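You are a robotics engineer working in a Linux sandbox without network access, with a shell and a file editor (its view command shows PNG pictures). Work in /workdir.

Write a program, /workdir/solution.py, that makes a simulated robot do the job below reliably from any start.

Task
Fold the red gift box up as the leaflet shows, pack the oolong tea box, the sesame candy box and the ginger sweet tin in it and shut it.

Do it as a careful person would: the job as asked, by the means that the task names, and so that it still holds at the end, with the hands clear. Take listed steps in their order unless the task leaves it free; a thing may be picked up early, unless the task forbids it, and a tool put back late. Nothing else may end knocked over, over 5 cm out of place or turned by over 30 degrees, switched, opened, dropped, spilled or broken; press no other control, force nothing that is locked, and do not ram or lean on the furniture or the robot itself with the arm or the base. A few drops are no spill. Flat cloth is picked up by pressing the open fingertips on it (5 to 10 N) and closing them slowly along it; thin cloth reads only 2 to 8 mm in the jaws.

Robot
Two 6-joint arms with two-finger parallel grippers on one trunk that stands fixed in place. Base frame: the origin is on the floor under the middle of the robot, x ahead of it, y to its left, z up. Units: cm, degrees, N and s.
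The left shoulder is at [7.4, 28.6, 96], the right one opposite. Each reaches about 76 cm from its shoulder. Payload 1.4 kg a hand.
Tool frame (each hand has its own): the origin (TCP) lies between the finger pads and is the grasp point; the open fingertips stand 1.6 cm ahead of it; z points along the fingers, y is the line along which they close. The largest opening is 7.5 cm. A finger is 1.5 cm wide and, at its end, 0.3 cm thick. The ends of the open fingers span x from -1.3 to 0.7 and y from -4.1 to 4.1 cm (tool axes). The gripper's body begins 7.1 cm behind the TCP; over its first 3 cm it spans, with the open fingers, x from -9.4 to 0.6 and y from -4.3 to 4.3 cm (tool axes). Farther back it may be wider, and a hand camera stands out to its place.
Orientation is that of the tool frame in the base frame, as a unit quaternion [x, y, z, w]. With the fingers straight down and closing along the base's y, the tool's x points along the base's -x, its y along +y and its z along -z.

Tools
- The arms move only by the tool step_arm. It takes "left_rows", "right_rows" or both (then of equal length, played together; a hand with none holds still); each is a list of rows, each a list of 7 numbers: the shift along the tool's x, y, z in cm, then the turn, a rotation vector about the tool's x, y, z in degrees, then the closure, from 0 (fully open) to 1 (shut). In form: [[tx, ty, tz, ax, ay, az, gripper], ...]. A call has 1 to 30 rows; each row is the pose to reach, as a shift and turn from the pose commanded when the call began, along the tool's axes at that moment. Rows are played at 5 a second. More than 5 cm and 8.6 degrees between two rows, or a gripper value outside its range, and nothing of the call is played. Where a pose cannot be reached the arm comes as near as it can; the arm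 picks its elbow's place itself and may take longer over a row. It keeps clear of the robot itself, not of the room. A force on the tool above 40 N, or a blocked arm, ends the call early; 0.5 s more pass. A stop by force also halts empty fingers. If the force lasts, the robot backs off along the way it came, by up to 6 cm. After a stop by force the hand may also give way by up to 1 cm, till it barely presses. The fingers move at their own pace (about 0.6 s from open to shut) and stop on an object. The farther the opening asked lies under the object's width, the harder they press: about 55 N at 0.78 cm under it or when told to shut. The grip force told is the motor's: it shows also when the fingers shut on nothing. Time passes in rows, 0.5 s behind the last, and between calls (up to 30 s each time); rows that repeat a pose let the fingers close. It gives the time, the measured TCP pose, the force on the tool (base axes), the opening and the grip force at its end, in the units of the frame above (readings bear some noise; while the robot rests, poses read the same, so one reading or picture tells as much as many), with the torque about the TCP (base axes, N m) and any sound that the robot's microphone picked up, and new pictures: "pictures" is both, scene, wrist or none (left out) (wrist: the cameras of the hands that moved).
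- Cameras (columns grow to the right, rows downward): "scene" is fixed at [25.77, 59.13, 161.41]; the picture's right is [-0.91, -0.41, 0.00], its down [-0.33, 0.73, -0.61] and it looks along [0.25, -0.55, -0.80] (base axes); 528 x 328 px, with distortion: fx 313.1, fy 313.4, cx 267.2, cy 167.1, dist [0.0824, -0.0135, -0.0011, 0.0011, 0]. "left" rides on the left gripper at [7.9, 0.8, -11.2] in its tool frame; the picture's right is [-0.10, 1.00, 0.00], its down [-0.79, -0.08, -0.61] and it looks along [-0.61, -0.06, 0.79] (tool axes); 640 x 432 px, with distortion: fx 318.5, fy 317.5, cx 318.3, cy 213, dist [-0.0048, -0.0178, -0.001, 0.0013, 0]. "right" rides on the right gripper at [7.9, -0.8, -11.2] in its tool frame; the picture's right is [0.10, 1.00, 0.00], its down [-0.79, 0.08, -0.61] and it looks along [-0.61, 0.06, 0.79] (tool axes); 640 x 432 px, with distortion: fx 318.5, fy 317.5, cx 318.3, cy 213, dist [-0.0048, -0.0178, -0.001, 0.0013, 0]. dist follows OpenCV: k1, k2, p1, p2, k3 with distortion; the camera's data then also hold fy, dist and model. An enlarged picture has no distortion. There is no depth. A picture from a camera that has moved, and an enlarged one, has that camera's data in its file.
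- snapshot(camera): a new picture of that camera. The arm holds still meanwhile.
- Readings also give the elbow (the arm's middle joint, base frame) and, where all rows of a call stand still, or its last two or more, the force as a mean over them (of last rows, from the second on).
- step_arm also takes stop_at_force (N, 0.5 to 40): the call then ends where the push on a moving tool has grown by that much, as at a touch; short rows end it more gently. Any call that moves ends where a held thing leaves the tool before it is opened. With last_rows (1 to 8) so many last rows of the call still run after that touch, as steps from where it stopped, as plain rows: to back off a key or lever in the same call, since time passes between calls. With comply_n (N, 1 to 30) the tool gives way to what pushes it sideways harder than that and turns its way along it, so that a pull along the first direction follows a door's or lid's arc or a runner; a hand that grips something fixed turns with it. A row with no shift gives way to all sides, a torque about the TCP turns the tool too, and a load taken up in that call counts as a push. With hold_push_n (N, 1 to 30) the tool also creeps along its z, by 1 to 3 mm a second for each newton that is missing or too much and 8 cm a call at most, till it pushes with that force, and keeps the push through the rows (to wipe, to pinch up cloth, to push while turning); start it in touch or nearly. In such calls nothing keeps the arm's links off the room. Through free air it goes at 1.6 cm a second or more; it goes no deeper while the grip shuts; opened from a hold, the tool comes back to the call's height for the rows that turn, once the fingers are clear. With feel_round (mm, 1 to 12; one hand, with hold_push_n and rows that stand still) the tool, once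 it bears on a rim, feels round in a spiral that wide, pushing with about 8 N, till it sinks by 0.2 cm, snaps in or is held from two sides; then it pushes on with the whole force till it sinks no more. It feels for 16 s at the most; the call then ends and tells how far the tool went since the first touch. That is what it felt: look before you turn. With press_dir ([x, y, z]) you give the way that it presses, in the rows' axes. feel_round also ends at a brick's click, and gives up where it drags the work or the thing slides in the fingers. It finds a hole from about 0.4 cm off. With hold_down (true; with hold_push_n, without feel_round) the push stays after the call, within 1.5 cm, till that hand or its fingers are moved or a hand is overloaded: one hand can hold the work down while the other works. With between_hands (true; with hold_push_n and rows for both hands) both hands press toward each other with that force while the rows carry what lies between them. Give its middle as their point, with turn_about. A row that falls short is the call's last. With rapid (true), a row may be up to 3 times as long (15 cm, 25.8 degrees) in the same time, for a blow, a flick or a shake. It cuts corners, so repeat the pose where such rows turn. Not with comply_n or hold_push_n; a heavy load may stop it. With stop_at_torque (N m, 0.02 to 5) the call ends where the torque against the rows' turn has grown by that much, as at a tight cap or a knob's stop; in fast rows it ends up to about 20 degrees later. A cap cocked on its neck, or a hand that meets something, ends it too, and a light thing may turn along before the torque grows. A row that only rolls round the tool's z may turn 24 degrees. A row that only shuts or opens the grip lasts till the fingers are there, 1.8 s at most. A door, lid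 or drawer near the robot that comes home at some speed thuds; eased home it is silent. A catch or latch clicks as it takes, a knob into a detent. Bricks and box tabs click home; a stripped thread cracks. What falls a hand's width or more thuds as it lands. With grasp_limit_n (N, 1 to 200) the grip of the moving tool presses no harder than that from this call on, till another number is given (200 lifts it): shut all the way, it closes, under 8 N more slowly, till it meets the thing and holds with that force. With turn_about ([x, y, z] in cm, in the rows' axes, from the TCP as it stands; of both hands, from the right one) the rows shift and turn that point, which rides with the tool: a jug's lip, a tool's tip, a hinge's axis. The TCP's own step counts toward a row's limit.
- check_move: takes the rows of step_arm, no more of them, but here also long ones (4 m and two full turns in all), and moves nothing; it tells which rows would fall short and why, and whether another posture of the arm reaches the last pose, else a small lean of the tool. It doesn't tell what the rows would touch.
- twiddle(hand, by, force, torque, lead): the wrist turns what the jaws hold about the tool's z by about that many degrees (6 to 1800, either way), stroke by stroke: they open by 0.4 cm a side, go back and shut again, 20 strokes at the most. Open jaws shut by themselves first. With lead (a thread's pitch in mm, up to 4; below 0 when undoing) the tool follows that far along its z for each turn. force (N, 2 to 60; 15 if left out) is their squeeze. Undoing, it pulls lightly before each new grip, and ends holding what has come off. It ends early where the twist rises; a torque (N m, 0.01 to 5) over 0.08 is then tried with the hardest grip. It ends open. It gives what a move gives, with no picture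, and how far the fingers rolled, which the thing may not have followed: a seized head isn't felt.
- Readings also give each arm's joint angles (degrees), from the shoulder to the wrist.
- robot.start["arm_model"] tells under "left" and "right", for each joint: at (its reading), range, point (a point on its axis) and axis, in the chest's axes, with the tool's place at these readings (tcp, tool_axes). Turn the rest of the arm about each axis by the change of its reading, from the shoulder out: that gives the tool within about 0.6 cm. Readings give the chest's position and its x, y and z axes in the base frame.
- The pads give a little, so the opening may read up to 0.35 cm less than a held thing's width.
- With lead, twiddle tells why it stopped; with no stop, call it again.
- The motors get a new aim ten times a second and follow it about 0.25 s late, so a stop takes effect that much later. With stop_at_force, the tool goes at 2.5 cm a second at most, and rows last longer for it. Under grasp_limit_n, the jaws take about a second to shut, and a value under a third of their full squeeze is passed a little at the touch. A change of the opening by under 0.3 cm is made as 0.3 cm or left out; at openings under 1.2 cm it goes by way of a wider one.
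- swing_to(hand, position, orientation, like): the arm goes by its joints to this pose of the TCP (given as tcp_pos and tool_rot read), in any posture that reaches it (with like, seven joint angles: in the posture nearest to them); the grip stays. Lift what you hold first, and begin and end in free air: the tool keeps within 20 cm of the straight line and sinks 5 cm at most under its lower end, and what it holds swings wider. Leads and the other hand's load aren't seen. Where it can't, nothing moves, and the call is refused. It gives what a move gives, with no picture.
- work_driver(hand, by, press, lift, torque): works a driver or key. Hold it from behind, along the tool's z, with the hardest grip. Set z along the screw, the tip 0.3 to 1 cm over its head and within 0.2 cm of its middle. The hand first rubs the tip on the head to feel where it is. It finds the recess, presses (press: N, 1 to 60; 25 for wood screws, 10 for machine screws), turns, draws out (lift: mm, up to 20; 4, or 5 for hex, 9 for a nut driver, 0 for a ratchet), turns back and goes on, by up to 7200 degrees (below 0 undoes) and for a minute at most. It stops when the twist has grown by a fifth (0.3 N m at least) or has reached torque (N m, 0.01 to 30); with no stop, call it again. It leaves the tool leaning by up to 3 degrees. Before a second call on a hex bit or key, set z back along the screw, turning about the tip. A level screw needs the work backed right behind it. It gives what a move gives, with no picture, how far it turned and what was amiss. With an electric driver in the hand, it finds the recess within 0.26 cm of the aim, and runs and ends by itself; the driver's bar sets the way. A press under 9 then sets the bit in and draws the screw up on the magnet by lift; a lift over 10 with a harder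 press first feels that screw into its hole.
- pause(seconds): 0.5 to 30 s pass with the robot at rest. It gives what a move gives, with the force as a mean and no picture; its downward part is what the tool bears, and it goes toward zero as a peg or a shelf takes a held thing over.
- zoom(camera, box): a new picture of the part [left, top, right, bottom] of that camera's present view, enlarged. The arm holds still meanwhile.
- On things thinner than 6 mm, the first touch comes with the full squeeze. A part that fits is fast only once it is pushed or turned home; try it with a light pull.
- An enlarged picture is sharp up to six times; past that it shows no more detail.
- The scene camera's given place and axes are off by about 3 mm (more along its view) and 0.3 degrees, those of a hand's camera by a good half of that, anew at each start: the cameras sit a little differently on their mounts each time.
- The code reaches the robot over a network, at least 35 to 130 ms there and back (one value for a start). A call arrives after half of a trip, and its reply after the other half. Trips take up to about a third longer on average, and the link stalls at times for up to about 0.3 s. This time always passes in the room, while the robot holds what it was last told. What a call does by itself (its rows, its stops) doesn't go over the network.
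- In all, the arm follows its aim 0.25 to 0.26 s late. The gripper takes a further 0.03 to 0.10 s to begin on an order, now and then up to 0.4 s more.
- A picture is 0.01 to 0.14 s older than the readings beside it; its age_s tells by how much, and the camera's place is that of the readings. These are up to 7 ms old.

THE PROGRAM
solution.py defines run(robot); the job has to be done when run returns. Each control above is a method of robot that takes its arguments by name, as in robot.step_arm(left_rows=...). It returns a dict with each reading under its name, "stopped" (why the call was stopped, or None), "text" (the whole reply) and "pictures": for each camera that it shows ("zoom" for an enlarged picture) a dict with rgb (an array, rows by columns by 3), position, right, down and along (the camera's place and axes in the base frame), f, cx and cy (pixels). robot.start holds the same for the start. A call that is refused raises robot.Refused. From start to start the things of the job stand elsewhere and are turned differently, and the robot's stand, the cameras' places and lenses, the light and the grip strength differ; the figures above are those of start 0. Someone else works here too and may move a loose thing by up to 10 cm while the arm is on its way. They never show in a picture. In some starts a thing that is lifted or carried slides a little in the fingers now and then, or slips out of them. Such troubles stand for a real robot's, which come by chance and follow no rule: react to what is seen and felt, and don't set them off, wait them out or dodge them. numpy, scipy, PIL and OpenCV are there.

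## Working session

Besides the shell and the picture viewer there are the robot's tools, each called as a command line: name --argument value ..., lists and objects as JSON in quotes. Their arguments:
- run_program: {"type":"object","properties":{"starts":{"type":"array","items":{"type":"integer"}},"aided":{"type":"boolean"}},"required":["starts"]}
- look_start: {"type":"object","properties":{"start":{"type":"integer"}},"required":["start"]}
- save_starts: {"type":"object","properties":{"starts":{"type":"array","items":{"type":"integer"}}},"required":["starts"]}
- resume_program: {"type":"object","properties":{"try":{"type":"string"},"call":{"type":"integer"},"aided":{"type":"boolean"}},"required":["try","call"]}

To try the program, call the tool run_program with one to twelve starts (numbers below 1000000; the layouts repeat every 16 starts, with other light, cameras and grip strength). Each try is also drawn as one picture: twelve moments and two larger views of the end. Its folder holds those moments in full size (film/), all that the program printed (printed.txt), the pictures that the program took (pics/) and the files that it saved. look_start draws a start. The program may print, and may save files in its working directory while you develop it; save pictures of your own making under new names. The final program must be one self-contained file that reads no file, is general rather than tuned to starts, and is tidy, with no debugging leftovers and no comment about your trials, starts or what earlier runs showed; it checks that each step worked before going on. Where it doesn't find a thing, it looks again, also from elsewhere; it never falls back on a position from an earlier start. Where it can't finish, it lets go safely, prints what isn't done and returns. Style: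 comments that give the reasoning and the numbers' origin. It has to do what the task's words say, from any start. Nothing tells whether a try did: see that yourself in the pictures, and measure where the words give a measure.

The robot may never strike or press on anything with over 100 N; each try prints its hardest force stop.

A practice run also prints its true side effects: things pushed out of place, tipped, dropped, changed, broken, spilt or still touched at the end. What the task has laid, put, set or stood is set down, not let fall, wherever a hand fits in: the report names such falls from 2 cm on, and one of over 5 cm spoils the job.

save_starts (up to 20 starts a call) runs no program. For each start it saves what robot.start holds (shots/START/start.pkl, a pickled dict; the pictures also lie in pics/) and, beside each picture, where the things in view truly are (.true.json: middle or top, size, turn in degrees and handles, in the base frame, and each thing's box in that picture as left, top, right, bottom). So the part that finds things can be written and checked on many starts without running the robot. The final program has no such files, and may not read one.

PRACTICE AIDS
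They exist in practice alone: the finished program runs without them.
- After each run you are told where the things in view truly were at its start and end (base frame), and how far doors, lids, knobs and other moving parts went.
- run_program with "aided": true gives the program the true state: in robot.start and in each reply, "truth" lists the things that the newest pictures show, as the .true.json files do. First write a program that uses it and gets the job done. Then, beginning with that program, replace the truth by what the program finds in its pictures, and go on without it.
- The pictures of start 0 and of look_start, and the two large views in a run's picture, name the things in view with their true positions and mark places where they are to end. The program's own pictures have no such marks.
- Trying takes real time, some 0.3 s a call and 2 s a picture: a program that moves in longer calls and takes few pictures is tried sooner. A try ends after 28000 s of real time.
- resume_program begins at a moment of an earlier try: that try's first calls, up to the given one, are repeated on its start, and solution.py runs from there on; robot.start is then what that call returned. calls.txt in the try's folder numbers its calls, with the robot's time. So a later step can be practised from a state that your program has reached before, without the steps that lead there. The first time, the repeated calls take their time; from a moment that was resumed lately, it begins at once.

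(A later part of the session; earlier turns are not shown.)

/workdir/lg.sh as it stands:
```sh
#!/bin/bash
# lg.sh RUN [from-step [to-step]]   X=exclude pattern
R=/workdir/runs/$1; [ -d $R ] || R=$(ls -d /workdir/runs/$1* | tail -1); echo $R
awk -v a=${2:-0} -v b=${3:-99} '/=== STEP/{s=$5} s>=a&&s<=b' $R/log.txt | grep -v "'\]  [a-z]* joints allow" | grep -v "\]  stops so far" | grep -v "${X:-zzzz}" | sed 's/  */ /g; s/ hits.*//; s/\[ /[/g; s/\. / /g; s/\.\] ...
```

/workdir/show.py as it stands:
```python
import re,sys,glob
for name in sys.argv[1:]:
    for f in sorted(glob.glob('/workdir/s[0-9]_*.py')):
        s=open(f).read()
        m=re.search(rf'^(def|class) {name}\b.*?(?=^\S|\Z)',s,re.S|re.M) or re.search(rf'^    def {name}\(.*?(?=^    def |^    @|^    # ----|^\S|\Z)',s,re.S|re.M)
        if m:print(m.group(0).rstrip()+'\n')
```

```bash
cd /workdir && cat pic.py; sed -n 1,200p s2_box.py | grep -v '^\s*$' | head -110; sed -n 480,490p runs/079_start44/calls.txt | cut -c1-250
```

```text
"""pic.py RUN cols width t0:t1[:cam] ... | n numbers: pictures of the records with those call numbers"""
import sys,pickle,glob,os,numpy as np,cv2
def run_dir(r):return sorted(glob.glob(f'/workdir/runs/{r}*'))[-1] if not os.path.isdir(f'/workdir/runs/{r}') else f'/workdir/runs/{r}'
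def records(r):
    d=run_dir(r);f=open(d+'/rec.pkl','rb');R=[]
    while f.peek(1):R.append(pickle.load(f))
    if not os.path.exists(d+'/hash.pkl'):pickle.dump({int(cv2.imread(p).sum(dtype=np.int64)):p for p in glob.glob(d+'/pics/*.png')},open(d+'/hash.pkl','wb'))
    H=pickle.load(open(d+'/hash.pkl','rb'))
    for x in R:
        x['run']=os.path.basename(d)
        for v in x['views']:v['file']=H.get(v['hash'])
    return R
def mosaic(ims,cols,w):
    h=int(w*.66);W=np.zeros((h*((len(ims)+cols-1)//cols),w*cols,3),np.uint8)
    for i,(t,im) in enumerate(ims):
        k=min(w/im.shape[1],h/im.shape[0]);im=cv2.resize(im,None,fx=k,fy=k,interpolation=cv2.INTER_AREA if k<1 else cv2.INTER_CUBIC)[:h,:w].copy();cv2.putText(im,t,(3,13),0,.45,(255,255,0),1)
        W[h*(i//cols):h*(i//cols)+im.shape[0],w*(i%cols):w*(i%cols)+im.shape[1]]=im
    cv2.imwrite('/workdir/v.png',W)
if __name__=='__main__':
    ims=[]
    for a in sys.argv[3:]:
        if not a[0].isdigit() or '_' in a:R=records(a);continue
        n,_,k=a.partition('.');x=min(R,key=lambda x:abs(x['n']-int(n)))
        ims+=[(f"{x['run'][4:]} {x['n']}",cv2.imread(v['file'])) for i,v in enumerate(x['views']) if k=='' or i==int(k)]
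    mosaic(ims,int(sys.argv[1]),int(sys.argv[2]))
# -------------------------------------------------------------------------------------- the box
HALF_CARD = .15         # the card is 3 mm thick
DEPTH = 6.4             # from the floor's middle to the front and back creases
TUCK_CREASE = 25.72     # Y of the tuck flap's crease in the flat blank
def make_panels():
    """name: (parent, point on the hinge, hinge axis, outline, cut edges or None for all but the
    hinge), in the flat blank, as measured in the pictures."""
    def mirrored(half):
        return half + [(-x, y) for x, y in half[::-1]]
    notch = [(-1, -13.2), (-.85, -12.65), (-.5, -12.3), (0, -12.17), (.5, -12.3), (.85, -12.65), (1, -13.2)]
    tuck = [(8.85, TUCK_CREASE), (8.85, 29.6), (8.67, 30.52), (8.15, 31.3), (7.37, 31.82), (6.45, 32.)]
    ear = [(10, 6.75), (15.7, 6.75), (16.05, 7.1), (16.05, 11.42), (13.6, 12.78), (10, 13.03)]
    wing = [(9.18, 13.4), (10.7, 13.8), (12.2, 14.8), (13.8, 16.7), (15.15, 18.8), (15.15, 23), (9.18, 25.15)]
    panels = {
        'floor': (None, None, None, mirrored([(10.33, -DEPTH), (10.33, DEPTH)]), []),
        'front wall': ('floor', (0, -DEPTH), (-1, 0, 0), mirrored([(10.1, -13.2), (10.1, -DEPTH)]),
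                       [[(-10.1, -13.2), *notch, (10.1, -13.2)]]),
        'back wall': ('floor', (0, DEPTH), (1, 0, 0), mirrored([(10.1, DEPTH), (10.1, 13.25)]), []),
        'lid': ('back wall', (0, 13.25), (1, 0, 0), mirrored([(9.3, 13.25), (9.3, TUCK_CREASE)]), []),
        'tuck flap': ('lid', (0, TUCK_CREASE), (1, 0, 0), mirrored(tuck), None)}
    for hand, s in END.items():
        def placed(points):
            return [(s * x, y) for x, y in points][::s]
        outer = [(10.33, -6.55), (17.13, -6.55), (17.13, 6.55), (10.33, 6.55)]
        top = [(17.13, -6.15), (17.8, -6.15), (17.8, 6.15), (17.13, 6.15)]
        inner = [(17.8, -6.15), (24.55, -5.85), (24.55, 5.85), (17.8, 6.15)]
        between_tabs = [inner[:2] + [(24.55, -4.7)], [(24.55, -2), (24.55, 2)], [(24.55, 4.7)] + inner[2:]]
        for name, parent, outline, cuts in (
                ('back ear', 'back wall', ear, None),
                ('front ear', 'front wall', [(x, -y) for x, y in ear[::-1]], None),
                ('outer wall', 'floor', outer, [outer[:2], outer[2:]]),
                ('wall top', hand + ' outer wall', top, []),
                ('inner wall', hand + ' wall top', inner, between_tabs),
                ('lid wing', 'lid', wing, None)):
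            panels[f'{hand} {name}'] = (parent, (s * outline[0][0], 0), (0, -s, 0), placed(outline),
                                        cuts and [placed(cut) for cut in cuts])
    return panels
PANELS = make_panels()
NAMES = list(PANELS)
HINGES = NAMES[1:]
OUTLINE = {name: np.array(panel[3]) for name, panel in PANELS.items()}
SLOTS = [[(x - .25, y - 1.32), (x - .25, y + 1.32), (x + .25, y + 1.32), (x + .25, y - 1.32)]
         for x in (-9.67, 9.67) for y in (-3.33, 3.33)]
def side_hinges(hand):
    return [hand + name for name in (' outer wall', ' wall top', ' inner wall')]
def fold(angles):
    """For each panel the turn and shift that take it from the flat blank to its folded place."""
    frames = {'floor': (np.eye(3), vec(0, 0, HALF_CARD))}
    for name in HINGES:
        parent, point, axis = PANELS[name][:3]
        (R, t), turn, p = frames[parent], rot(axis, angles.get(name, 0)), vec(*point, 0)
        frames[name] = R @ turn, t + R @ (p - turn @ p)
    return frames
class Box:
    """The box's place (x, y, heading) on the table and its hinge angles."""
    def __init__(self, place, angles=()):
        self.place = np.array(place, float)
        self.angles = {**dict.fromkeys(HINGES, 0.), **dict(angles)}
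    def copy(self):
        return Box(self.place, self.angles)
    @property
    def R(self):
        return rot_z(self.place[2])
    @property
    def origin(self):
        return vec(*self.place[:2], TABLE)
    def frames(self):
        """As fold, into the base frame."""
        R, origin = self.R, self.origin
        return {name: (R @ A, origin + R @ t) for name, (A, t) in fold(self.angles).items()}
    def corners(self):
        return np.vstack([OUTLINE[name] @ R[:, :2].T + t for name, (R, t) in self.frames().items()])
    def point(self, panel, flat, angles=()):
        """Box-frame place of a point of the flat blank, with some hinges set otherwise."""
        R, t = fold({**self.angles, **dict(angles)})[panel]
        return R @ np.array(flat, float) + t
    def normal(self, panel, angles=()):
        """Box-frame direction in which a panel moves as it is folded further."""
        return fold({**self.angles, **dict(angles)})[panel][0][:, 2]
def panel_gap(frames, S):
    """Room between spheres and the panels that stand off the table."""
    least = 9.
    for name, (R, t) in frames.items():
        if abs(R[2, 2]) > .995 and t[2] < TABLE + .5:
            continue
        corners = OUTLINE[name]
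        local = (S[:, :3] - t) @ R
        edges = np.roll(corners, -1, 0) - corners
        D = local[:, None, :2] - corners
        along = np.clip((D * edges).sum(2) / (edges * edges).sum(1), 0, 1)
        beside = np.linalg.norm(D - along[..., None] * edges, axis=2).min(1)
        beside[(edges[:, 0] * D[..., 1] >= edges[:, 1] * D[..., 0]).all(1)] = 0
        least = min(least, (np.hypot(beside, local[:, 2]) - HALF_CARD - S[:, 3]).min())
    return least
480 688.7 s step_arm
481 693.6 s step_arm
482 696.6 s step_arm
483 699.4 s step_arm
484 701.6 s step_arm
485 704.1 s step_arm
486 707.2 s step_arm
487 708.4 s step_arm
488 709.2 s step_arm
489 710.4 s step_arm
490 711.7 s step_arm
```

```bash
cd /workdir && python3 pic.py 3 620 079_start44 472 079_start37 486 && ls runs | grep -v "^079\|^078" | tr '\n' ' ' | cut -c1-900
```

```text
002_start10 003_start10 004_start4 005_start14 006_start14 007_start14 008_start14 009_start14 010_start12 011_start5 012_start5 013_start12 014_start12 015_start14 016_start14 017_start5 018_start4 019_start4 020_start5 021_start15 022_start15 023_start0 024_start0 025_start15 026_start15 027_start15 028_start15 029_start0 030_start0 031_start15 032_start15 033_start15 034_start15 035_start15 036_start15 037_start15 038_start15 039_start15 040_start15 041_start15 042_start15 043_start15 044_start15 045_start15 046_start15 047_start15 048_start15 049_start15 050_start15 051_start15 052_start15 053_start15 054_start15 055_start15 056_start15 057_start15 058_start15 059_start15 060_start15 061_start15 062_start15 063_start15 064_start15 065_start15 066_start15 067_start15 068_start15 069_start15 070_start15 071_start15 072_start15 073_start15 074_start0 074_start15 074_start4 075_start0 07
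```

View /workdir/v.png

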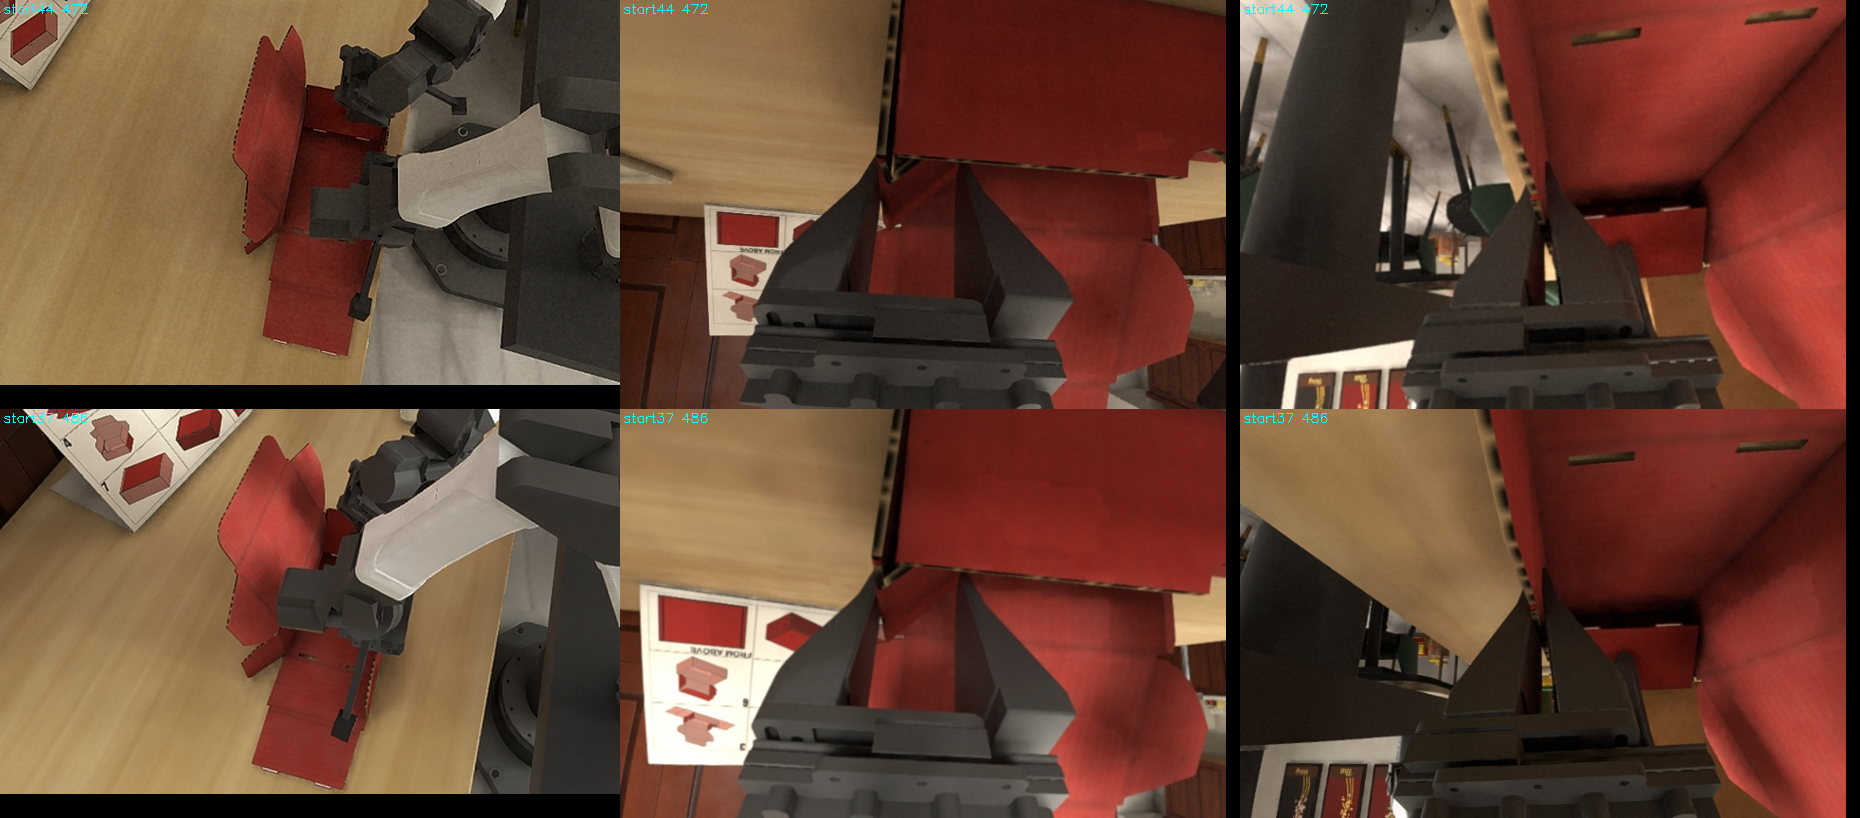

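```bash
cd /workdir && for r in 064_start15 067_start15 060_start15; do echo == $r; ls runs/$r | tr '\n' ' '; echo; grep -n -i "click" runs/$r/log.txt runs/$r/printed.txt 2>/dev/null | head -3 | cut -c1-200; done; grep -n "def click" -A32 runs/067_start15/solution.py | cut -c1-220 | head -60
```

```text
== 064_start15
calls.txt db.pkl down.pkl film film.png log.txt pics printed.txt rside.pkl solution.py states.pkl 
runs/064_start15/log.txt:22:    512.7 ['heard: click, click']
== 067_start15
boxed.pkl calls.txt db.pkl film film.png lears.pkl leftlift.pkl log.txt lside.pkl moved.pkl pics printed.txt solution.py states.pkl 
runs/067_start15/log.txt:42:    731.2 ['heard: click, click']
== 060_start15
calls.txt down.pkl film film.png log.txt pics printed.txt side.pkl solution.py states.pkl 
```

```bash
cd /workdir && sed -n 1,30p runs/064_start15/log.txt | cut -c1-260; echo; sed -n 30,48p runs/067_start15/log.txt | cut -c1-260; grep -n "heard" runs/067_start15/solution.py | cut -c1-200 | head
```

```text
resume 448.3 448.3
  reg back wall r 93 / 192 [-0.7  0.1  0.  -0.1  0.6 -0.2] sd [0.13 0.18 0.12]
  up 88 [89, 11, 1]
  up 91 [90, 11, 1]
   BOX upright 457.8 [44.4, 23.1, 74.2] -86.0 0 Lbackear=-19 Lfrontear=-20 back=87 front=84 lid=11 Rbackear=91 ~tuckflap=3 Rfrontear=90 ~Rinner=26
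  reg roll r 47 / 248 [ 0.6  0.1  0.1 -0.1 -0.3 -0.6] sd [0.2  0.24 0.11]
in [0, 0, 26] [84, 87, 90, 91] [22.53 -1.3   1.74] [ 1.  1. -0.  0.  0.  0.]
fold [17, 13, 61] [84, 87, 90, 91] [16.93 -2.1   5.82] [ 1. -0. -1. -1. -2.  1.]
rise [64, 11, 82] [84, 87, 90, 91] [10.78 -2.02  9.06] [ 0.  1. -1. -1. -0.  1.]
up [90, 11, 109] [84, 87, 90, 91] [ 6.47 -1.28  7.18] [-0.  2. -1.  1.  1. -0.]
   BOX stand 478.2 [44.5, 23.1, 74.1] -86.0 0 ~Lbackear=-19 Lfrontear=-20 ~back=87 front=89 lid=11 Router=90 Rbackear=91 ~tuckflap=3 Rfrontear=90 Rwalltop=11 Rinner=109
down [90, 13, 140] [89, 87, 90, 90] [ 7.24 -0.58  3.96] [-1.  1.  1.  4.  2. -1.]
SAVED down t 482.6
  STOP  stopped in row 2 (right hand): the held thing left the tool; the commanded pose is now the measured one
shut [90, 44, 127] [89, 87] [9.63 3.14 4.  ] [ 3. -4.  2.] 1.56
shut [90, 50, 124] [89, 87] [9.66 3.07 3.94] [-1. -0.  1.] 1.32
shut [90, 53, 123] [89, 87] [9.72 3.09 3.9 ] [-1. -0.  1.] 1.2
shut [90, 55, 122] [89, 87] [9.71 3.04 3.89] [-1. -1.  2.] 1.08
F 15 [90, 61, 119] [89, 87] [9.78 2.79 3.39] [ 1. -2. 19.] 0.89
F 22 [90, 67, 113] [88, 87] [9.95 2.5  2.84] [-0. -1. 24.] 0.91
F 27 [90, 78, 102] [88, 87] [10.09  2.35  2.07] [-1. -1. 28.] 0.91
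    512.7 ['heard: click, click']
F 27 [90, 90, 90] [87, 88] [9.94 2.48 1.96] [-1. -2. 29.] 1.22
   BOX side 521.5 [45.2, 22.7, 74.2] -86.0 0 ~Lbackear=-19 Lfrontear=-20 back=88 front=88 ~lid=11 Router=90 Rbackear=90 ~tuckflap=3 Rfrontear=90 Rwalltop=89 Rinner=90
SAVED rside t 527.2

  reg roll l 144 / 273 [-0.2  0.1  0.2 -0.   0.6  0.2] sd [0.06 0.11 0.09]
in [0, 11, 35] [91, 89, 90, 92] [-21.71  -2.01   2.37] [ 0. -0. -0. -1. -1.  1.]
fold [18, 22, 61] [91, 89, 90, 92] [-16.85  -1.95   6.09] [ 1. -1.  1. -1. -2.  2.]
rise [58, 23, 74] [91, 89, 90, 92] [-11.21  -1.99   8.14] [ 1. -1.  1. -0. -1.  1.]
up [90, 22, 76] [91, 89, 90, 92] [-6.35 -1.87  7.15] [ 0.  0. -1. -1.  1.  1.]
down [84, 20, 108] [91, 89, 89, 90] [-6.96  0.4   5.01] [-1.  1.  0.  1.  2. -0.]
  STOP  stopped in row 3 (left hand): the held thing left the tool; the commanded pose is now the measured one
again t 717.2 r tip [ 4.8  -6.73  3.26] F [-2.  2. 13.] w 0.22
shut [90, 40, 128] [91, 89] [-10.04   1.58   2.7 ] [-0. -3.  2.] 1.8
shut [90, 44, 127] [91, 89] [-10.06   1.58   2.69] [-2. -3.  2.] 1.61
shut [90, 46, 126] [91, 89] [-10.08   1.59   2.7 ] [-1. -3.  2.] 1.49
shut [90, 49, 125] [91, 89] [-10.15   1.59   2.68] [-1. -2.  1.] 1.37
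    731.2 ['heard: click, click']
F 15 [90, 80, 100] [90, 89] [-10.49   1.44   2.06] [ -1. -10.  28.] 0.96
   BOX side 737.0 [44.9, 12.0, 74.2] -92.0 0 Lwalltop=80 Louter=90 Linner=100 Lbackear=90 Lfrontear=90 ~back=89 front=90 ~lid=9 Router=90 ~Rbackear=90 ~tuckflap=3 Rfrontear=90 Rwalltop=89 Rinner=91
SAVED lside t 741.0
   BOX released 746.8 [44.6, 12.5, 74.1] -91.0 0 Lwalltop=80 ~Louter=90 ~Linner=100 ~Lbackear=90 Lfrontear=90 back=89 front=90 lid=10 Router=90 ~Rbackear=90 tuckflap=3 Rfrontear=90 Rwalltop=89 Rinner=91
   BOX end 753.0 [44.6, 12.5, 74.1] -91.0 0 Lwalltop=80 Louter=90 Linner=100 Lbackear=90 Lfrontear=90 ~back=89 front=90 lid=10 ~Router=90 ~Rbackear=90 tuckflap=3 ~Rfrontear=90 ~Rwalltop=89 ~Rinner=91
SAVED boxed t 753.0
597:        heard=b.do(h,*[P(9.9,2.6,2,50,w,F)]*8,v=1)['text'].count('click');b.snap(h);rep('F %d'%F)
598:        if heard or b.dry and F>30:break
600:    if not heard and not b.dry:raise SystemExit
```

```bash
cd /workdir && cat f4.py | cut -c1-240 | tail -62
```

```text
def upright(b,h):
    s=-SIDES[h];name='back wall';b.skip=NAMES;a0=b.A(name)[0]
    R=ori(90+s*50,45,270+s*30);G=lambda a,up=0,F=0:b.at(on_panel(b,h+' lid wing',[s*13,20.5,-.8],{name:a})+V(s*up,0,up*.5),R,1,F=[0,-F,0])
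    b.fly(**{h:G(a0-8,5)});b.look(h,tag=name);b.do(h,G(a0-8),v=2)
    for A in((a0,(a0+88)/2,88),(91,)):
        b.track(h,*[G(a,F=1.5) for a in A],v=1);b.snap('scene');log('  up',A[-1],b.A(name,'lid',h+' lid wing'))
    b.relax(h);b.do(h,G(86),G(78),G(78,5),v=1.5,pictures='both');b.guess({name:88});b.ang('upright');b.sync()
def side_names(h):return [h+x for x in(' outer wall',' wall top',' inner wall')]
def side_pt(b,h,a,p,r,z=-.15):
    n=side_names(h);t=min(p/2,13)+max(0,p-103);return on_panel(b,n[2],[-SIDES[h]*(17.8+r),0,z],dict(zip(n,(a,t,p-t))))
def side_hold(b,h):
    s=-SIDES[h];hold(b,OTHER[h],[-2.5*s,.2],ori(90-30*s,37+2*s,270),20)
def side_lift(b,h):
    s=-SIDES[h];n=side_names(h);b.skip=NAMES;RL=ori(90+90*s,10,270);off=fing(RL,[-s,0,0]);Y=-2;L=lambda x,z,F=(0,0):b.at([s*x,Y,z],RL,0,off,[-s*F[0],0,F[1]])
    rep=lambda t:log(t,b.A(*n),b.tip(h,off),b.force(h).round(0),b.trim[h].round(1))
    b.fly(**{h:L(26,7)});b.look(h,tag='side');b.do(h,L(25.8,2),L(25.6,.1),L(25.6,.1,(0,-3)),v=1.5);b.look(h);z0=b.tip(h,off)[2]
    b.do(h,L(24.55,z0,(4,-3)),L(24.55,z0,(9,-3)),v=.6);b.look(h);rep('pushed')
    def E(c,N):
        d=V(-s*cos(c),0,-sin(c));R=RX(min(c/2,24))@ori(90+90*s,np.interp(c,[0,50,95],[10,15,0]),270)
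        return b.at(V(s*17.45,Y,z0)-np.interp(c,[45,85],[7,6.2])*d,R,0,off,N*d+min(3,c/5)*V(-s*sin(c),0,cos(c)))
    b.do(h,*[E(a,9) for a in(0,2,4,7,10,15)],v=.4)
    for A in((20,25,30),(35,40,45),(52,59,66),(74,82,90),(98,)):
        b.track(h,*[E(a,np.interp(a,[45,80],[8,2])) for a in A],v=.6,along=True if A[0]<70 else None);b.snap(h);rep(A[-1])
    b.wait(8);b.relax(h);b.do(h,E(80,0),E(60,0),L(25,6),L(26,9),v=1.5,pictures='wrist');rep('set');b.look(h)
    if sum(b.A(*n))<10 and not b.dry:b.dump();raise SystemExit
def side_roll(b,h,grip):
    s=-SIDES[h];n=side_names(h);a0,t0,i0=b.A(*n);b.skip=NAMES
    def G(a,t,i,r=4.2,g=0,dn=0):
        c=a+t+i;R=RX(np.interp(c,[40,140,240],[15,33,38]))@ori(90+90*s,np.interp(c,[35,75,105,140,175,230],[58,50,35,20,0,-5]),270)
        P=on_panel(b,n[2],[s*(17.8+r),np.interp(c,[150,240],[-2,-.5]),-.25-dn],dict(zip(n,(a,t,i))));P[2]=max(P[2],.7)
        return b.at(P,R,g,fing(R,[s,0,0],g))
    rep=lambda t:log(t,b.A(*n),b.A('front wall','back wall',h+' front ear',h+' back ear'),b.tip(h,fing(b.box.R.T@b.pose(h)[1],[s,0,0],b.g[h])),b.trim[h].round(0))
    b.travel(h,G(a0,t0,i0,8,1,3));b.look(h,tag='roll');b.track(h,G(a0,t0,i0,6,1,2.2),G(a0,t0,i0,4.2,1,1.2),v=1.5);b.snap(h);rep('in')
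    b.track(h,G(a0,t0,i0+3,4.1,1,.3),*[G(*x,4.1,1) for x in((2,5,52),(5,7,64),(9,9,76),(15,10,86)) if x[2]>i0+8],v=1.5);b.snap(h);rep('fold')
    b.track(h,*[G(*x,4.1,1) for x in((26,10,90),(38,10,91),(50,10,92))],v=1.5);b.snap(h);rep('rise')
    b.do(h,*[G(50,10,92,4.1,g) for g in(.8,.6,.4,.2,0)],v=1);b.track(h,G(62,10,92),G(74,10,92),G(86,10,94),v=1.5);b.snap(h);rep('up')
    if b.A(n[0])[0]<60 and not b.dry:b.dump();raise SystemExit
    h=='right' and grip.stand();b.track(h,*[G(90,11,i) for i in(104,116,128,136)],v=.7,w=4);b.snap(h);rep('down')
def side_click(b,h):
    s=-SIDES[h];n=side_names(h);b.skip=NAMES
    rep=lambda t:log(t,b.A(*n),b.A('front wall','back wall'),b.tip(h),b.force(h).round(0),b.r[h+'_width'])
    def P(x,y,z,lean,w,F=0):
        g=b.at([s*x,y,z],RX(lean)@ori(0,0,270),1-w/7.5,F=[0,0,-F]);g.on=V(.6,0,-6);return g
    for w,xo,y,z,lean in((5.5,12.5,.5,3.7,42),(3.6,10.6,1.8,3.7,47),(2.2,10.6,2.6,3.5,50)):
        b.track(h,*[P(xo-w/2,y,z,lean,w)]*2,v=.7,grasp_limit_n=40)
    b.relax(h)
    for i in range(4):
        b.do(h,*[P(9.9,2.6,3.3,50,0)]*8,grasp_limit_n=9);b.snap(h);rep('shut')
        if b.r[h+'_width']<1.1 or b.dry:break
    for F,w in((15,0),(22,0),(27,0),(27,1.25),(31,1.25),(35,1.25)):
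        heard=b.do(h,*[P(9.9,2.6,2,50,w,F)]*8,v=1)['text'].count('click');b.snap(h);rep('F %d'%F)
        if heard or b.dry and F>30:break
    b.do(h,P(10,2.6,2.5,50,0),v=.7);b.do(h,*[P(10,2.6,3,50,3.5)]*3,grasp_limit_n=40);b.do(h,P(10,-4,12,40,3.5),pictures='both');b.ang('side');b.guess(dict.fromkeys(n,90))
    if not heard and not b.dry:raise SystemExit
def side(b,h,grip):
    side_lift(b,h);b.guess({h+' inner wall':45});b.save(h+'lift');h=='right' and upright(b,h);side_roll(b,h,grip);side_click(b,h);b.park(h)
```

```bash
cd /workdir && N=999 W=150 ./lg.sh 079_start41 4 | awk '$1>=473 && $1<=545' | sed 's/stopped in row/stop row/; s/the commanded pose.*//' | grep -v "regrasp_side:187" | head -64; grep -n "force" runs/079_start41/log.txt | cut -c1-260 | head -5; grep -n "STEP" runs/079_start41/log.txt
```

```text
473  go press:1298 l tip [-5.6 -6.7 3.3] goal [-5.1 -6.1 3.6] F [-2.5 -2 10.3] w 0.22
474  go roll_side:1885 r tip [9.3 0 5.2] goal [8.9 -0.2 5.2] F [5.2 -3.7 2.3] w 4.08
475  go roll_side:1885 r tip [8.9 0 5 ] goal [9.1 -0 4.6] F [3.2 -2.5 1.3] w 3.78
479  see roll_side:1887 [43.9 22.5 -86.8] err [0.1 -0.1 0.1] Rfrontear=98(93) Router=108(88) Rwalltop=13(91) Rinner=126(42)
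479  MISS roll_side:1887 Router 108(88)
479  learn roll_side:1887 right
480  go click_side:1902 r tip [8.5 1.1 4.8] goal [8.9 1.5 3.7] F [-0.4 -1 1.6] w 3.29
481  go click_side:1902 r tip [8.7 1.4 4.6] goal [8.9 1.5 3.7] F [1.9 -2.5 3.5] w 3.29
482  ! click_side:1902 ['r'] stop row 2 (right hand): the held thing left the tool; 
484  go click_side:1902 r tip [8.9 3 4.2] goal [9.5 2.6 3.5] F [0.9 -3.5 5.8] w 2.13
485  go click_side:1902 r tip [8.9 3 4.1] goal [9.5 2.6 3.5] F [0 -3.2 5.7] w 2.13
486  go click_side:1905 r tip [9.1 3 4.2] goal [9.9 2.6 3.3] F [-1.3 -0.8 2.3] w 2.05
487  go click_side:1905 r tip [9.1 3 4.2] goal [9.9 2.6 3.3] F [-0.7 -0.6 2.1] w 2.05
488  go click_side:1905 r tip [9.1 3 4.2] goal [9.9 2.6 3.3] F [-1.2 -0.7 2.4] w 2.05
489  go click_side:1905 r tip [9.1 3 4.2] goal [9.9 2.6 3.3] F [-0.7 -1 1.5] w 2.05
490  go click_side:1911 r tip [9 2.7 3.5] goal [9.9 2.6 2 ] F [2.1 -4.2 18 ] w 2.08
491  go click_side:1911 r tip [9.2 2.4 2.9] goal [9.9 2.6 2 ] F [1.8 -4 21.9] w 2.11
492  go click_side:1911 r tip [9.2 2.4 2.1] goal [9.9 2.6 2 ] F [0.5 -3.9 24.2] w 2.27
493  go click_side:1911 r tip [9.2 2.4 2.1] goal [9.9 2.6 2 ] F [1.2 -4.2 23.2] w 2.27
494  go click_side:1911 r tip [9.2 2.3 1.3] goal [9.9 2.6 2 ] F [-0.6 -3.1 26.1] w 2.35
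495  go click_side:1911 r tip [9.2 2.2 1.1] goal [9.9 2.6 2 ] F [0.7 -3.8 30 ] w 2.35
497  go click_side:1917 r tip [9.5 2.4 2.7] goal [10 2.6 2.5] F [0.1 -1.2 -1.1] w 2.32
498  go click_side:1918 r tip [9.3 2.4 2.9] goal [10 2.6 3 ] F [-0.3 -0.9 0.3] w 3.51
499  go click_side:1919 r tip [10.4 -4.1 11.4] goal [10 -4 12] F [3.1 -1.5 -1.3] w 3.51
500  go end_wall:1964 r tip [10.5 -8.3 17.9] goal [10.3 -8.6 18.8] F [1.6 -1.4 -1 ] w 3.51
504  see end_wall:1965 [44.6 22.4 -87.7] err [0.1 -0.1 0.2] Rfrontear=93(89) Router=52(~52) Rwalltop=89(58) Rinner=10(43)
505  go regrasp_side:1869 r tip [15.4 -1.6 10.4] goal [15.3 -1.2 11.7] F [-1.9 3.7 -0.6] w 3.21
508  see regrasp_side:1869 [44.6 22.4 -87.7] err [0.1 -0.1 0.2] Rfrontear=93(89) Rwalltop=88(58) Rinner=10(43)
515  go roll_side:1885 r tip [8.8 -0.5 5.7] goal [8.8 -0.3 5.8] F [-1.6 2.5 3.5] w 4.37
516  go roll_side:1885 r tip [8.9 -0.3 5.5] goal [8.9 -0.2 5.2] F [2.9 -3 3.9] w 4.08
517  go roll_side:1885 r tip [9.3 -0.3 3.6] goal [9.1 -0 4.6] F [2 -3 0.9] w 3.81
520  see roll_side:1887 [44.6 22.5 -87.7] err [0.1 -0 0.2] Router=107(88) Rwalltop=13(84) Rinner=170(69)
520  MISS roll_side:1887 Router 107(88) Rinner 170(69)
521  go click_side:1902 r tip [8.5 1 4.1] goal [8.9 1.5 3.7] F [-3.1 2.3 0.5] w 3.43
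522  go click_side:1902 r tip [8.7 1.4 4 ] goal [8.9 1.5 3.7] F [-0.7 -1 0.6] w 3.43
523  go click_side:1902 r tip [9.2 2.3 3.9] goal [9.5 2.6 3.5] F [-2.9 -0.9 3.8] w 2.16
524  go click_side:1902 r tip [9.2 2.4 3.8] goal [9.5 2.6 3.5] F [-1.9 -0.6 3.5] w 2.16
525  go click_side:1905 r tip [9.3 2.4 3.8] goal [9.9 2.6 3.3] F [-0.1 -1.5 1.6] w 2.02
526  go click_side:1905 r tip [9.3 2.4 3.8] goal [9.9 2.6 3.3] F [0.1 -2.3 1.9] w 2.00
527  go click_side:1905 r tip [9.3 2.4 3.8] goal [9.9 2.6 3.3] F [-0.1 -1.6 1.4] w 2.00
528  go click_side:1905 r tip [9.3 2.4 3.8] goal [9.9 2.6 3.3] F [0.2 -1.2 1.4] w 2.00
529  go click_side:1911 r tip [9.2 2.2 2.8] goal [9.9 2.6 2 ] F [3.8 -5.5 16.4] w 2.08
530  go click_side:1911 r tip [9.3 2 2.2] goal [9.9 2.6 2 ] F [1.1 -5.2 21.3] w 2.13
531  go click_side:1911 r tip [9.4 1.9 1.6] goal [9.9 2.6 2 ] F [0.8 -3.9 25.7] w 2.24
532  go click_side:1911 r tip [9.4 1.9 1.6] goal [9.9 2.6 2 ] F [0.7 -4.1 25.9] w 2.24
533  go click_side:1911 r tip [9.5 1.7 1 ] goal [9.9 2.6 2 ] F [-1.6 -2.9 28.2] w 2.24
534  go click_side:1911 r tip [9.5 1.6 0.8] goal [9.9 2.6 2 ] F [1.9 -4.6 31.4] w 2.24
536  go click_side:1917 r tip [9.4 2.4 2.6] goal [10 2.6 2.5] F [-1.7 0.9 -1.1] w 2.08
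537  go click_side:1918 r tip [9.3 2.6 2.9] goal [10 2.6 3 ] F [-0.9 -1.2 0.1] w 3.48
538  go click_side:1919 r tip [10 -3.9 11.2] goal [10 -4 12] F [1.5 -0.4 -2.1] w 3.48
539  go end_wall:1964 r tip [10.2 -8.5 17.9] goal [10 -8.4 18.6] F [0.3 0.4 -0.8] w 3.48
543  see end_wall:1965 [44.8 22.4 -88.2] err [0.1 -0 -0.3] Router=52(~52) Rwalltop=82(58) Rinner=24(49)
544  go regrasp_side:1869 r tip [15 -1.3 10 ] goal [14.9 -1 11.4] F [-1 1.5 0 ] w 3.97
469: 606  956.2   ! click_side:1911 ['r'] stopped in row 6 (right hand): the force on the tool passed its limit at 136 N (the readings are from after the stop); the commanded pose is now the measured one stopped in row 6 (right hand): the force on the tool pas
1:   0    0.0 === STEP 0 lay_out real 0
82: 100  113.8 === STEP 1 front_wall real 118
141: 171  250.0 === STEP 2 back_wall real 279
225: 283  473.2 === STEP 3 end_ears right real 567
306: 402  656.7 === STEP 4 end_wall right real 857
```

```bash
cd /workdir && N=999 W=150 ./lg.sh 079_start35 4 | awk '$1>=400 && $1<=424 || $1>=476 && $1<=495' | sed 's/stopped in row/stop row/; s/the commanded pose.*//' | head -44
```

```text
400  see roll_side:1887 [41.7 25.4 -88.9] err [-0.2 -0.1 -0.4] tilt 2 Router=88(90) Rwalltop=12(14) Rinner=124(123)
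400  learn roll_side:1887 right
401  go click_side:1902 r tip [8.2 1.3 4.7] goal [8.9 1.5 3.7] F [6.8 -3 1.8] w 3.39
402  go click_side:1902 r tip [8.1 1.5 4.7] goal [8.9 1.5 3.7] F [0.8 -0.1 2.4] w 3.39
403  go click_side:1902 r tip [8.5 2.4 4 ] goal [9.5 2.6 3.5] F [0.8 -1.3 2.2] w 2.22
404  go click_side:1902 r tip [8.5 2.7 3.8] goal [9.5 2.6 3.5] F [-1.1 -0.7 1.8] w 2.22
405  go click_side:1905 r tip [8.8 2.7 3.9] goal [9.9 2.6 3.3] F [-1.6 -0.4 1.3] w 1.94
406  go click_side:1905 r tip [8.8 2.7 3.9] goal [9.9 2.6 3.3] F [-2.1 -0.1 0.8] w 1.91
407  go click_side:1905 r tip [8.8 2.7 3.9] goal [9.9 2.6 3.3] F [-2.1 -0.7 0.4] w 1.91
408  go click_side:1905 r tip [8.8 2.7 3.9] goal [9.9 2.6 3.3] F [-1.5 0.3 1 ] w 1.91
409  go click_side:1911 r tip [9 2.2 2 ] goal [9.9 2.6 2 ] F [2 -2.8 13.5] w 1.56
410  go click_side:1911 r tip [9.3 2 1.6] goal [9.9 2.6 2 ] F [-2 -3.4 21 ] w 1.03
411  go click_side:1911 r tip [9.6 1.7 1.1] goal [9.9 2.6 2 ] F [1.2 -3 23.6] w 0.90
412  go click_side:1911 r tip [9.5 1.5 0.8] goal [9.9 2.6 2 ] F [1.1 -1.8 24.8] w 1.08
413  go click_side:1911 r tip [9.7 1.2 0.1] goal [9.9 2.6 2 ] F [0.6 -2.2 28 ] w 1.10
414  go click_side:1911 r tip [9.7 1.2 -0 ] goal [9.9 2.6 2 ] F [0.8 -2.4 31.7] w 1.10
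416  go click_side:1917 r tip [10.1 2.3 2.4] goal [10 2.6 2.5] F [7.5 -3.8 0.7] w 1.12
417  go click_side:1918 r tip [9.1 2.6 3.1] goal [10 2.6 3 ] F [1 -1.1 0.7] w 3.54
418  go click_side:1919 r tip [9.5 -3.7 11.9] goal [10 -4 12] F [-4.6 2 -0.6] w 3.52
419  go end_wall:1964 r tip [9.5 -8.1 19.2] goal [9.7 -8.2 19.2] F [4 -1.2 -1.9] w 3.52
423  see end_wall:1965 [42.6 24.6 -88 ] err [0.1 -0.2 -0.5] tilt 3 Router=53(~52) Rwalltop=12(32) Rinner=96(78)
424  go regrasp_side:1869 r tip [14.2 -0.7 10.6] goal [13.2 -1 12.1] F [-1.6 1.5 0.4] w 4.31
476  see roll_side:1887 [42.8 25.5 -88.3] err [-0.2 -0.3 -0.8] Rbackear=92(111) Router=89(87) Rwalltop=13(30) Rinner=135(91)
476  MISS roll_side:1887 Rbackear 92(111) Rinner 135(91)
476  learn roll_side:1887 right
477  go click_side:1902 r tip [8.5 1.2 2.9] goal [8.9 1.5 3.7] F [-0.8 1.5 3.9] w 3.19
478  go click_side:1902 r tip [8.6 1.3 2.8] goal [8.9 1.5 3.7] F [2.5 -1.3 0.8] w 3.39
479  go click_side:1902 r tip [9.4 2.1 2.4] goal [9.5 2.6 3.5] F [5.1 -3.5 0.3] w 2.22
480  go click_side:1902 r tip [9.4 2 2.6] goal [9.5 2.6 3.5] F [8.2 -4 0 ] w 2.22
481  go click_side:1905 r tip [10.1 2.3 2.7] goal [9.9 2.6 3.3] F [2 -0.8 -1.1] w 0.88
482  go click_side:1911 r tip [9.9 2 1.7] goal [9.9 2.6 2 ] F [3.8 -4.3 14 ] w 0.92
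483  go click_side:1911 r tip [9.9 1.9 1.2] goal [9.9 2.6 2 ] F [2.2 -3 19.2] w 0.95
484  go click_side:1911 r tip [10.1 1.7 0.8] goal [9.9 2.6 2 ] F [1.1 -3.5 23.7] w 0.95
485  go click_side:1911 r tip [9.9 1.6 0.7] goal [9.9 2.6 2 ] F [0.1 -2.3 24.5] w 1.28
486  ! click_side:1911 ['r'] stop row 7 (right hand): the held thing left the tool; 
488  go click_side:1911 r tip [10 1.1 -0.2] goal [9.9 2.6 2 ] F [-1.4 -0.8 31.2] w 1.21
489  ! click_side:1911 ['r'] stop row 10 (right hand): the arm was blocked; 
490  go click_side:1911 r tip [9.6 1.8 1.9] goal [9.9 2.6 2 ] F [6.4 -3 3.9] w 1.23
491  go click_side:1917 r tip [10 2 1.9] goal [10 2.6 2.5] F [6.1 -3.5 2.7] w 1.23
492  go click_side:1918 r tip [9.5 2 2.2] goal [10 2.6 3 ] F [2 -1.6 2.1] w 3.54
493  go click_side:1919 r tip [10.5 -4.4 9.5] goal [10 -4 12] F [5.8 -2.4 -0.4] w 3.54
494  go end_wall:1964 r tip [10.4 -8.6 14.9] goal [10.3 -8.6 17.1] F [0.4 -0.5 -1.2] w 3.54
```

```bash
cd /workdir && python3 show.py Bot.call Bot.play Bot.go Bot.move Bot.track Bot.relax Bot.wait Bot.view Bot.see Bot.approach Goal 2>&1 | cut -c1-150; sed -n 190,292p s5_fold.py
```

```text
class Goal:
    """Where the TCP truly is to be, the closure, and the force to be applied at tool point `on`.

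    A raw goal is sent as it is, without any correction for the arm's errors.
    """

    def __init__(self, p, R, closure=None, force=None, on=TIP, raw=False):
        self.p, self.R, self.closure = np.array(p, float), R, closure
        self.force, self.on, self.raw = force, on, raw

    def shifted(self, by):
        return Goal(self.p + by, self.R, self.closure, self.force, self.on)

class Grip:
    """One hand's pinch on the front wall, by which the box is carried and held down."""

    def __init__(self, b, hand, wide):
        self.b, self.hand, self.wide = b, hand, wide
        b.approach(hand, lambda: Grip.pose(b.box, hand, wide, min(90, b.angle('front wall')), 12, .4), 'front wall')
        self.box, self.angle = b.box.copy(), min(90, b.angle('front wall'))
        b.move(hand, self.at(self.angle, 9, .4), self.at(self.angle, closure=.4), speed=2)
        b.move(hand, self.at(self.angle), self.at(self.angle), grasp_limit_n=45)

    @staticmethod
    def pose(box, hand, wide, angle=90, radius=4.8, closure=1, press=0, lift=0):
        """The hand leans toward its own end of the box; `wide` leaves the room over the box free."""
        s = END[hand]
        x, lean = (4.5, 47) if wide else (6.5, 34) if hand == 'left' else (5.5, 25)
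        R = box.R @ rot_x(90 - angle) @ rot_y(s * lean) @ aimed(0, 0, 90 - 90 * s)
        place = vec(s * x, -DEPTH - radius * cos(angle), HALF_CARD + lift + radius * sin(angle))
        return Goal(box.origin + box.R @ place, R, closure, vec(0, 0, -press) if press else None)

    def at(self, *how, **more):
        return Grip.pose(self.box, self.hand, self.wide, *how, **more)

    def holds(self):
        """Card between the pads reads 0.2 cm, and the box has to be where the hand took it."""
        slip = (self.b.box.place - self.box.place) / (2, 2, 7)
        return .08 < self.b.width(self.hand) < .8 and np.abs(slip).max() < 1

    def carry(self, goal):
        b, arm = self.b, self.b.arm[self.hand]

        def holder_gap(place):
            pose = Grip.pose(Box(place), self.hand, self.wide, self.angle)
            q, miss = arm.solve(pose.p, pose.R)
            return min(arm.slack(q) / 3 - 2 * miss, trunk_gap(arm.spheres(q, 1)) + 1.5)

        slip, goals = self.box.place - b.box.place, []
        for place in way_to(b, goal, holder_gap):
            start = self.box.place
            for self.box.place in np.linspace(start, place + slip, int(np.abs((place - start) / (2, 2, 5)).max()) + 2)[1:]:
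                goals.append(self.at(self.angle, lift=.15))
        b.relax(self.hand)
        b.move(self.hand, *goals, speed=1.5, turn=4)
        b.box.place = np.array(goal, float)

    def press(self, angle, force=13):
        """Hold the box down, with the front wall at this angle."""
        self.b.move(self.hand, self.at(angle, press=force), speed=1)
        self.angle = self.b.box.angles['front wall'] = angle

    def stand(self):
        """Bring the front wall exactly upright."""
        self.b.track(self.hand, self.at(max(self.angle, 86), press=5), self.at(90, press=5), speed=1)
        self.press(90, 14)

    def release(self):
        b, hand = self.b, self.hand
        b.track(hand, self.at(max(self.angle, 86), press=5), self.at(89, press=5), speed=1)
        b.relax(hand)
        b.move(hand, self.at(89))
        b.move(hand, self.at(89, closure=.4), self.at(89, closure=.4))
        b.move(hand, self.at(87, 12, .4), speed=2)


def let_go(b):
    if b.grip:
        grip, b.grip = b.grip, None
        grip.release()
        b.park(grip.hand)


def hold(b, hand, place=None, angle=90.5, wide=False):
    """Have the box held down by this hand, at the given place or where it is."""
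    if b.grip and (b.grip.hand, b.grip.wide) != (hand, wide):
        let_go(b)
    for _ in range(4):
        b.grip = b.grip or Grip(b, hand, wide)
        if b.grip.holds():
            far = place is not None and np.abs((place - b.box.place) / (1, 1, 3)).max() > 1
            if far:
                b.grip.carry(place)
            b.grip.press(angle)
            b.see(moved=3 if far else 1)
            if b.grip.holds():
                return
        let_go(b)
        b.see(hand, guess={'front wall': (88, 8)}, moved=5)
    raise Stuck('the front wall slips out of the fingers')


# -------------------------------------------------------------------- the front and back walls

LINE = -5       # X at which the hands lift these walls: holder and lifter in line, or the blank turns


def attempt(b, hand, action, *arguments):
    """Do one try of something; if the hand is stopped by force, draw it back and tell so."""
    try:
        return action(b, *arguments)
    except Bumped:
        b.back_off(hand)
        b.see(hand, moved=3)
        return False
```

```bash
cd /workdir && N=999 W=150 ./lg.sh 079_start41 4 | awk '$1>=594 && $1<=608' | sed 's/stopped in row/stop row/; s/the commanded pose.*//'; grep "STEP 4" runs/079_start*/log.txt | sed 's/runs.079_start//; s/.log.txt//; s/===.*//' | tr '\n' ';'; cat mk.sh
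```

```text
596  see roll_side:1887 [44.9 22.4 -88.2] err [0.1 0 -0.3] Rfrontear=90(120) Router=85(85) Rwalltop=13(46) Rinner=101(66)
596  MISS roll_side:1887 Rfrontear 90(120)
597  go click_side:1902 r tip [8.5 1.2 6.8] goal [8.9 1.5 3.7] F [6.2 -5.6 12.5] w 3.56
598  go click_side:1902 r tip [8.5 1.8 6.7] goal [8.9 1.5 3.7] F [8.5 -7.7 14 ] w 3.56
599  go click_side:1902 r tip [7.9 3.5 6.9] goal [9.5 2.6 3.5] F [4.3 -6.6 16.4] w 2.59
600  go click_side:1902 r tip [7.9 3.4 6.9] goal [9.5 2.6 3.5] F [9.1 -7.6 15 ] w 2.54
601  go click_side:1905 r tip [8.2 3.7 7.1] goal [9.9 2.6 3.3] F [4 -4.2 7.5] w 2.57
602  go click_side:1905 r tip [8.2 3.7 7.1] goal [9.9 2.6 3.3] F [3.1 -5 7.5] w 2.51
603  go click_side:1905 r tip [8.2 3.7 7.1] goal [9.9 2.6 3.3] F [3.9 -4.7 6.1] w 2.51
604  go click_side:1905 r tip [8.3 3.7 7.1] goal [9.9 2.6 3.3] F [3.9 -5 7.4] w 2.48
605  go click_side:1911 r tip [8.2 3.4 6.4] goal [9.9 2.6 2 ] F [4.7 -8.9 22.2] w 2.48
606  ! click_side:1911 ['r'] stop row 6 (right hand): the force on the tool passed its limit at 136 N (the readings are from after the stop); th
607  go click_side:1911 r tip [8.9 3 3.2] goal [9.9 2.6 2 ] F [-0.3 0.5 1.6] w 2.35
608  go click_side:1917 r tip [9 2.7 3 ] goal [10 2.6 2.5] F [-3.5 1.1 1.2] w 2.35
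32: 286  509.9 ;33: 440  679.5 ;34: 434  689.6 ;35: 325  606.8 ;36: 337  550.1 ;37: 409  620.1 ;38: 369  580.8 ;39: 397  599.2 ;41: 402  656.7 ;43: 414  658.5 ;44: 395  594.3 ;47: 282  515.6 ;#!/bin/bash
# ./mk.sh [dev-settings]   final form, or with the practice appendix
cd /workdir
cat s1_geo.py s2_box.py s3_see.py s4_bot.py s5_fold.py s6_pack.py s7_run.py > lib.py
if [ $# -gt 0 ]; then (cat lib.py; echo; echo "$*"; cat dev.py) > solution.py; else cp lib.py solution.py; fi
python3 -m py_compile solution.py
```

```bash
cd /workdir && cat show.py | head -20; grep -n "    def " s4_bot.py | awk '{print $3}' | cut -d'(' -f1 | tr '\n' ' '; python3 show.py call play go move track relax wait see approach command 2>&1 | cut -c1-150
```

```text
import re,sys,glob
for name in sys.argv[1:]:
    for f in sorted(glob.glob('/workdir/s[0-9]_*.py')):
        s=open(f).read()
        m=re.search(rf'^(def|class) {name}\b.*?(?=^\S|\Z)',s,re.S|re.M) or re.search(rf'^    def {name}\(.*?(?=^    def |^    @|^    # ----|^\S|\Z)',s,re.S|re.M)
        if m:print(m.group(0).rstrip()+'\n')
__init__ joints width reading error pose tip angle at aim rows play go move track relax wait room ends route travel room shortfall raised park back_off view zoom learn look see approach best_place cost clearance     def play(self, rows, **options):
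        """Send up to 30 of the rows; gives how many of them were played."""
        call, source, last = {h: [] for h in rows}, [], dict(self.command)
        for i, row in enumerate(zip(*rows.values())):
            count = max(steps(last[h], r, 4.9, 8.5) for h, r in zip(rows, row))
            if i and len(source) + count > 30:
                break
            source += [i] * count
            for h, (p, R, closure) in zip(rows, row):
                p0, R0 = self.command[h]
                call[h] += [[*map(float, R0.T @ (p1 - p0)), *map(float, to_vector(R0.T @ R1)), float(closure)]
                            for p1, R1 in between(last[h], (p, R), count)]
                last[h] = p, R
        self.now = self.robot.step_arm(**{h + '_rows': call[h] for h in rows}, **options)
        done = source[-1] + 1
        if self.now['stopped']:
            # Any stop makes the measured poses the commanded ones, for both hands.
            row = re.search(r'row (\d+)', self.now['stopped'])
            done = source[min(int(row.group(1)), len(source)) - 1] + 1 if row else done
            last = {h: self.reading(h) for h in END}
        elif 'out of reach' in self.now['text']:
            last.update({h: self.reading(h) for h in rows})
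        self.command = last
        self.closure.update({h: rows[h][done - 1][2] for h in rows})
        return done

    def go(self, goals, speed=3., turn=8., **options):
        """Move one or both hands through their lists of goals; gives the replies' text."""
        rows = {h: self.rows(h, goals[h], speed, turn) for h in goals}
        count = max(map(len, rows.values()))
        rows = {h: r + r[-1:] * (count - len(r)) for h, r in rows.items()}
        text = ''
        while count:
            done = self.play(rows, **options)
            rows, count = {h: r[done:] for h, r in rows.items()}, count - done
            text, stop = text + self.now['text'], self.now['stopped']
            if not stop:
                continue
            for h in END.keys() - rows.keys():      # the stop has ended the other hand's push
                if h in self.goal and self.goal[h].force is not None:
                    self.play({h: self.rows(h, [self.goal[h]], 1.5, 8)})
            if 'left the tool' not in stop:
                raise Bumped(text)
            if any(self.load[h] for h in rows):
                raise Dropped(text)
        return text

    def move(self, hand, *goals, **options):
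        return self.go({hand: goals}, **options)

    def track(self, hand, *goals, free=None, **options):
        """Go from goal to goal and trim away what lag is left, but for that along `free`.

        The wrist gives up to 0.65 cm for each newton, so a pushing tip would leave its path.
        """
        weight, limit = vec(1, 1, 1, .35, .35, .35), vec(2.5, 2.5, 2.5, 9, 9, 5)
        for goal in goals:
            self.move(hand, goal, **options)
            p, R = self.pose(hand)
            lag = np.r_[goal.p - p, to_vector(goal.R @ R.T)]
            if free is not None:
                n = goal.force / np.linalg.norm(goal.force) if free is True else self.box.R @ free
                lag[:3] -= n * (n @ (goal.p + goal.R @ TIP - p - R @ TIP))
            J = weight[:, None] * self.arm[hand].jacobian(self.joints(hand))
            step = J.T @ np.linalg.solve(J @ J.T + .002 * np.eye(6), weight * lag)
            self.trim[hand] = np.clip(self.trim[hand] + .7 * step, -limit, limit)

    def relax(self, hand):
        self.trim[hand] = np.zeros(6)

    def wait(self, seconds):
        self.now = self.robot.pause(seconds=seconds)

    def see(self, *hands, guess=(), moved=1.):
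        """Find the box anew with the scene camera and these hands' cameras.

        `guess` gives, for each hinge that has been turned, about what it should read and by how
        much that may be off; `moved` tells by how many cm the box may have slid. The hand that
        holds the box looks into it too, but its offsets stay as they were when it took hold.
        """
        guess = dict(guess)
        holder = [self.grip.hand] if self.grip and guess and self.grip.hand not in hands else []
        for _ in range(2):      # a box that has been moved far may lie partly outside the zoom
            before = self.box.place.copy()
            self.box.angles.update({name: angle for name, (angle, _) in guess.items()})
            views = [self.zoom(self.box.corners())] + [self.view(h) for h in (*hands, *holder)]
            follow(self.box, views, {name: doubt for name, (_, doubt) in guess.items()}, moved)
            if np.abs((self.box.place - before) / (3, 3, 12)).max() < 1:
                break
        for hand, view in zip(hands, views[1:]):
            self.learn(hand, view)

    def approach(self, hand, goal, *hinges):
        """Travel to goal(), a place just off the box, and look, above all at these hinges; follow
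        if the box has been moved."""
        for _ in range(3):
            self.travel(hand, goal())
            self.see(hand, guess={name: (self.angle(name), 6) for name in hinges})
            if np.linalg.norm(goal().p - self.goal[hand].p) < 2:
                break
```

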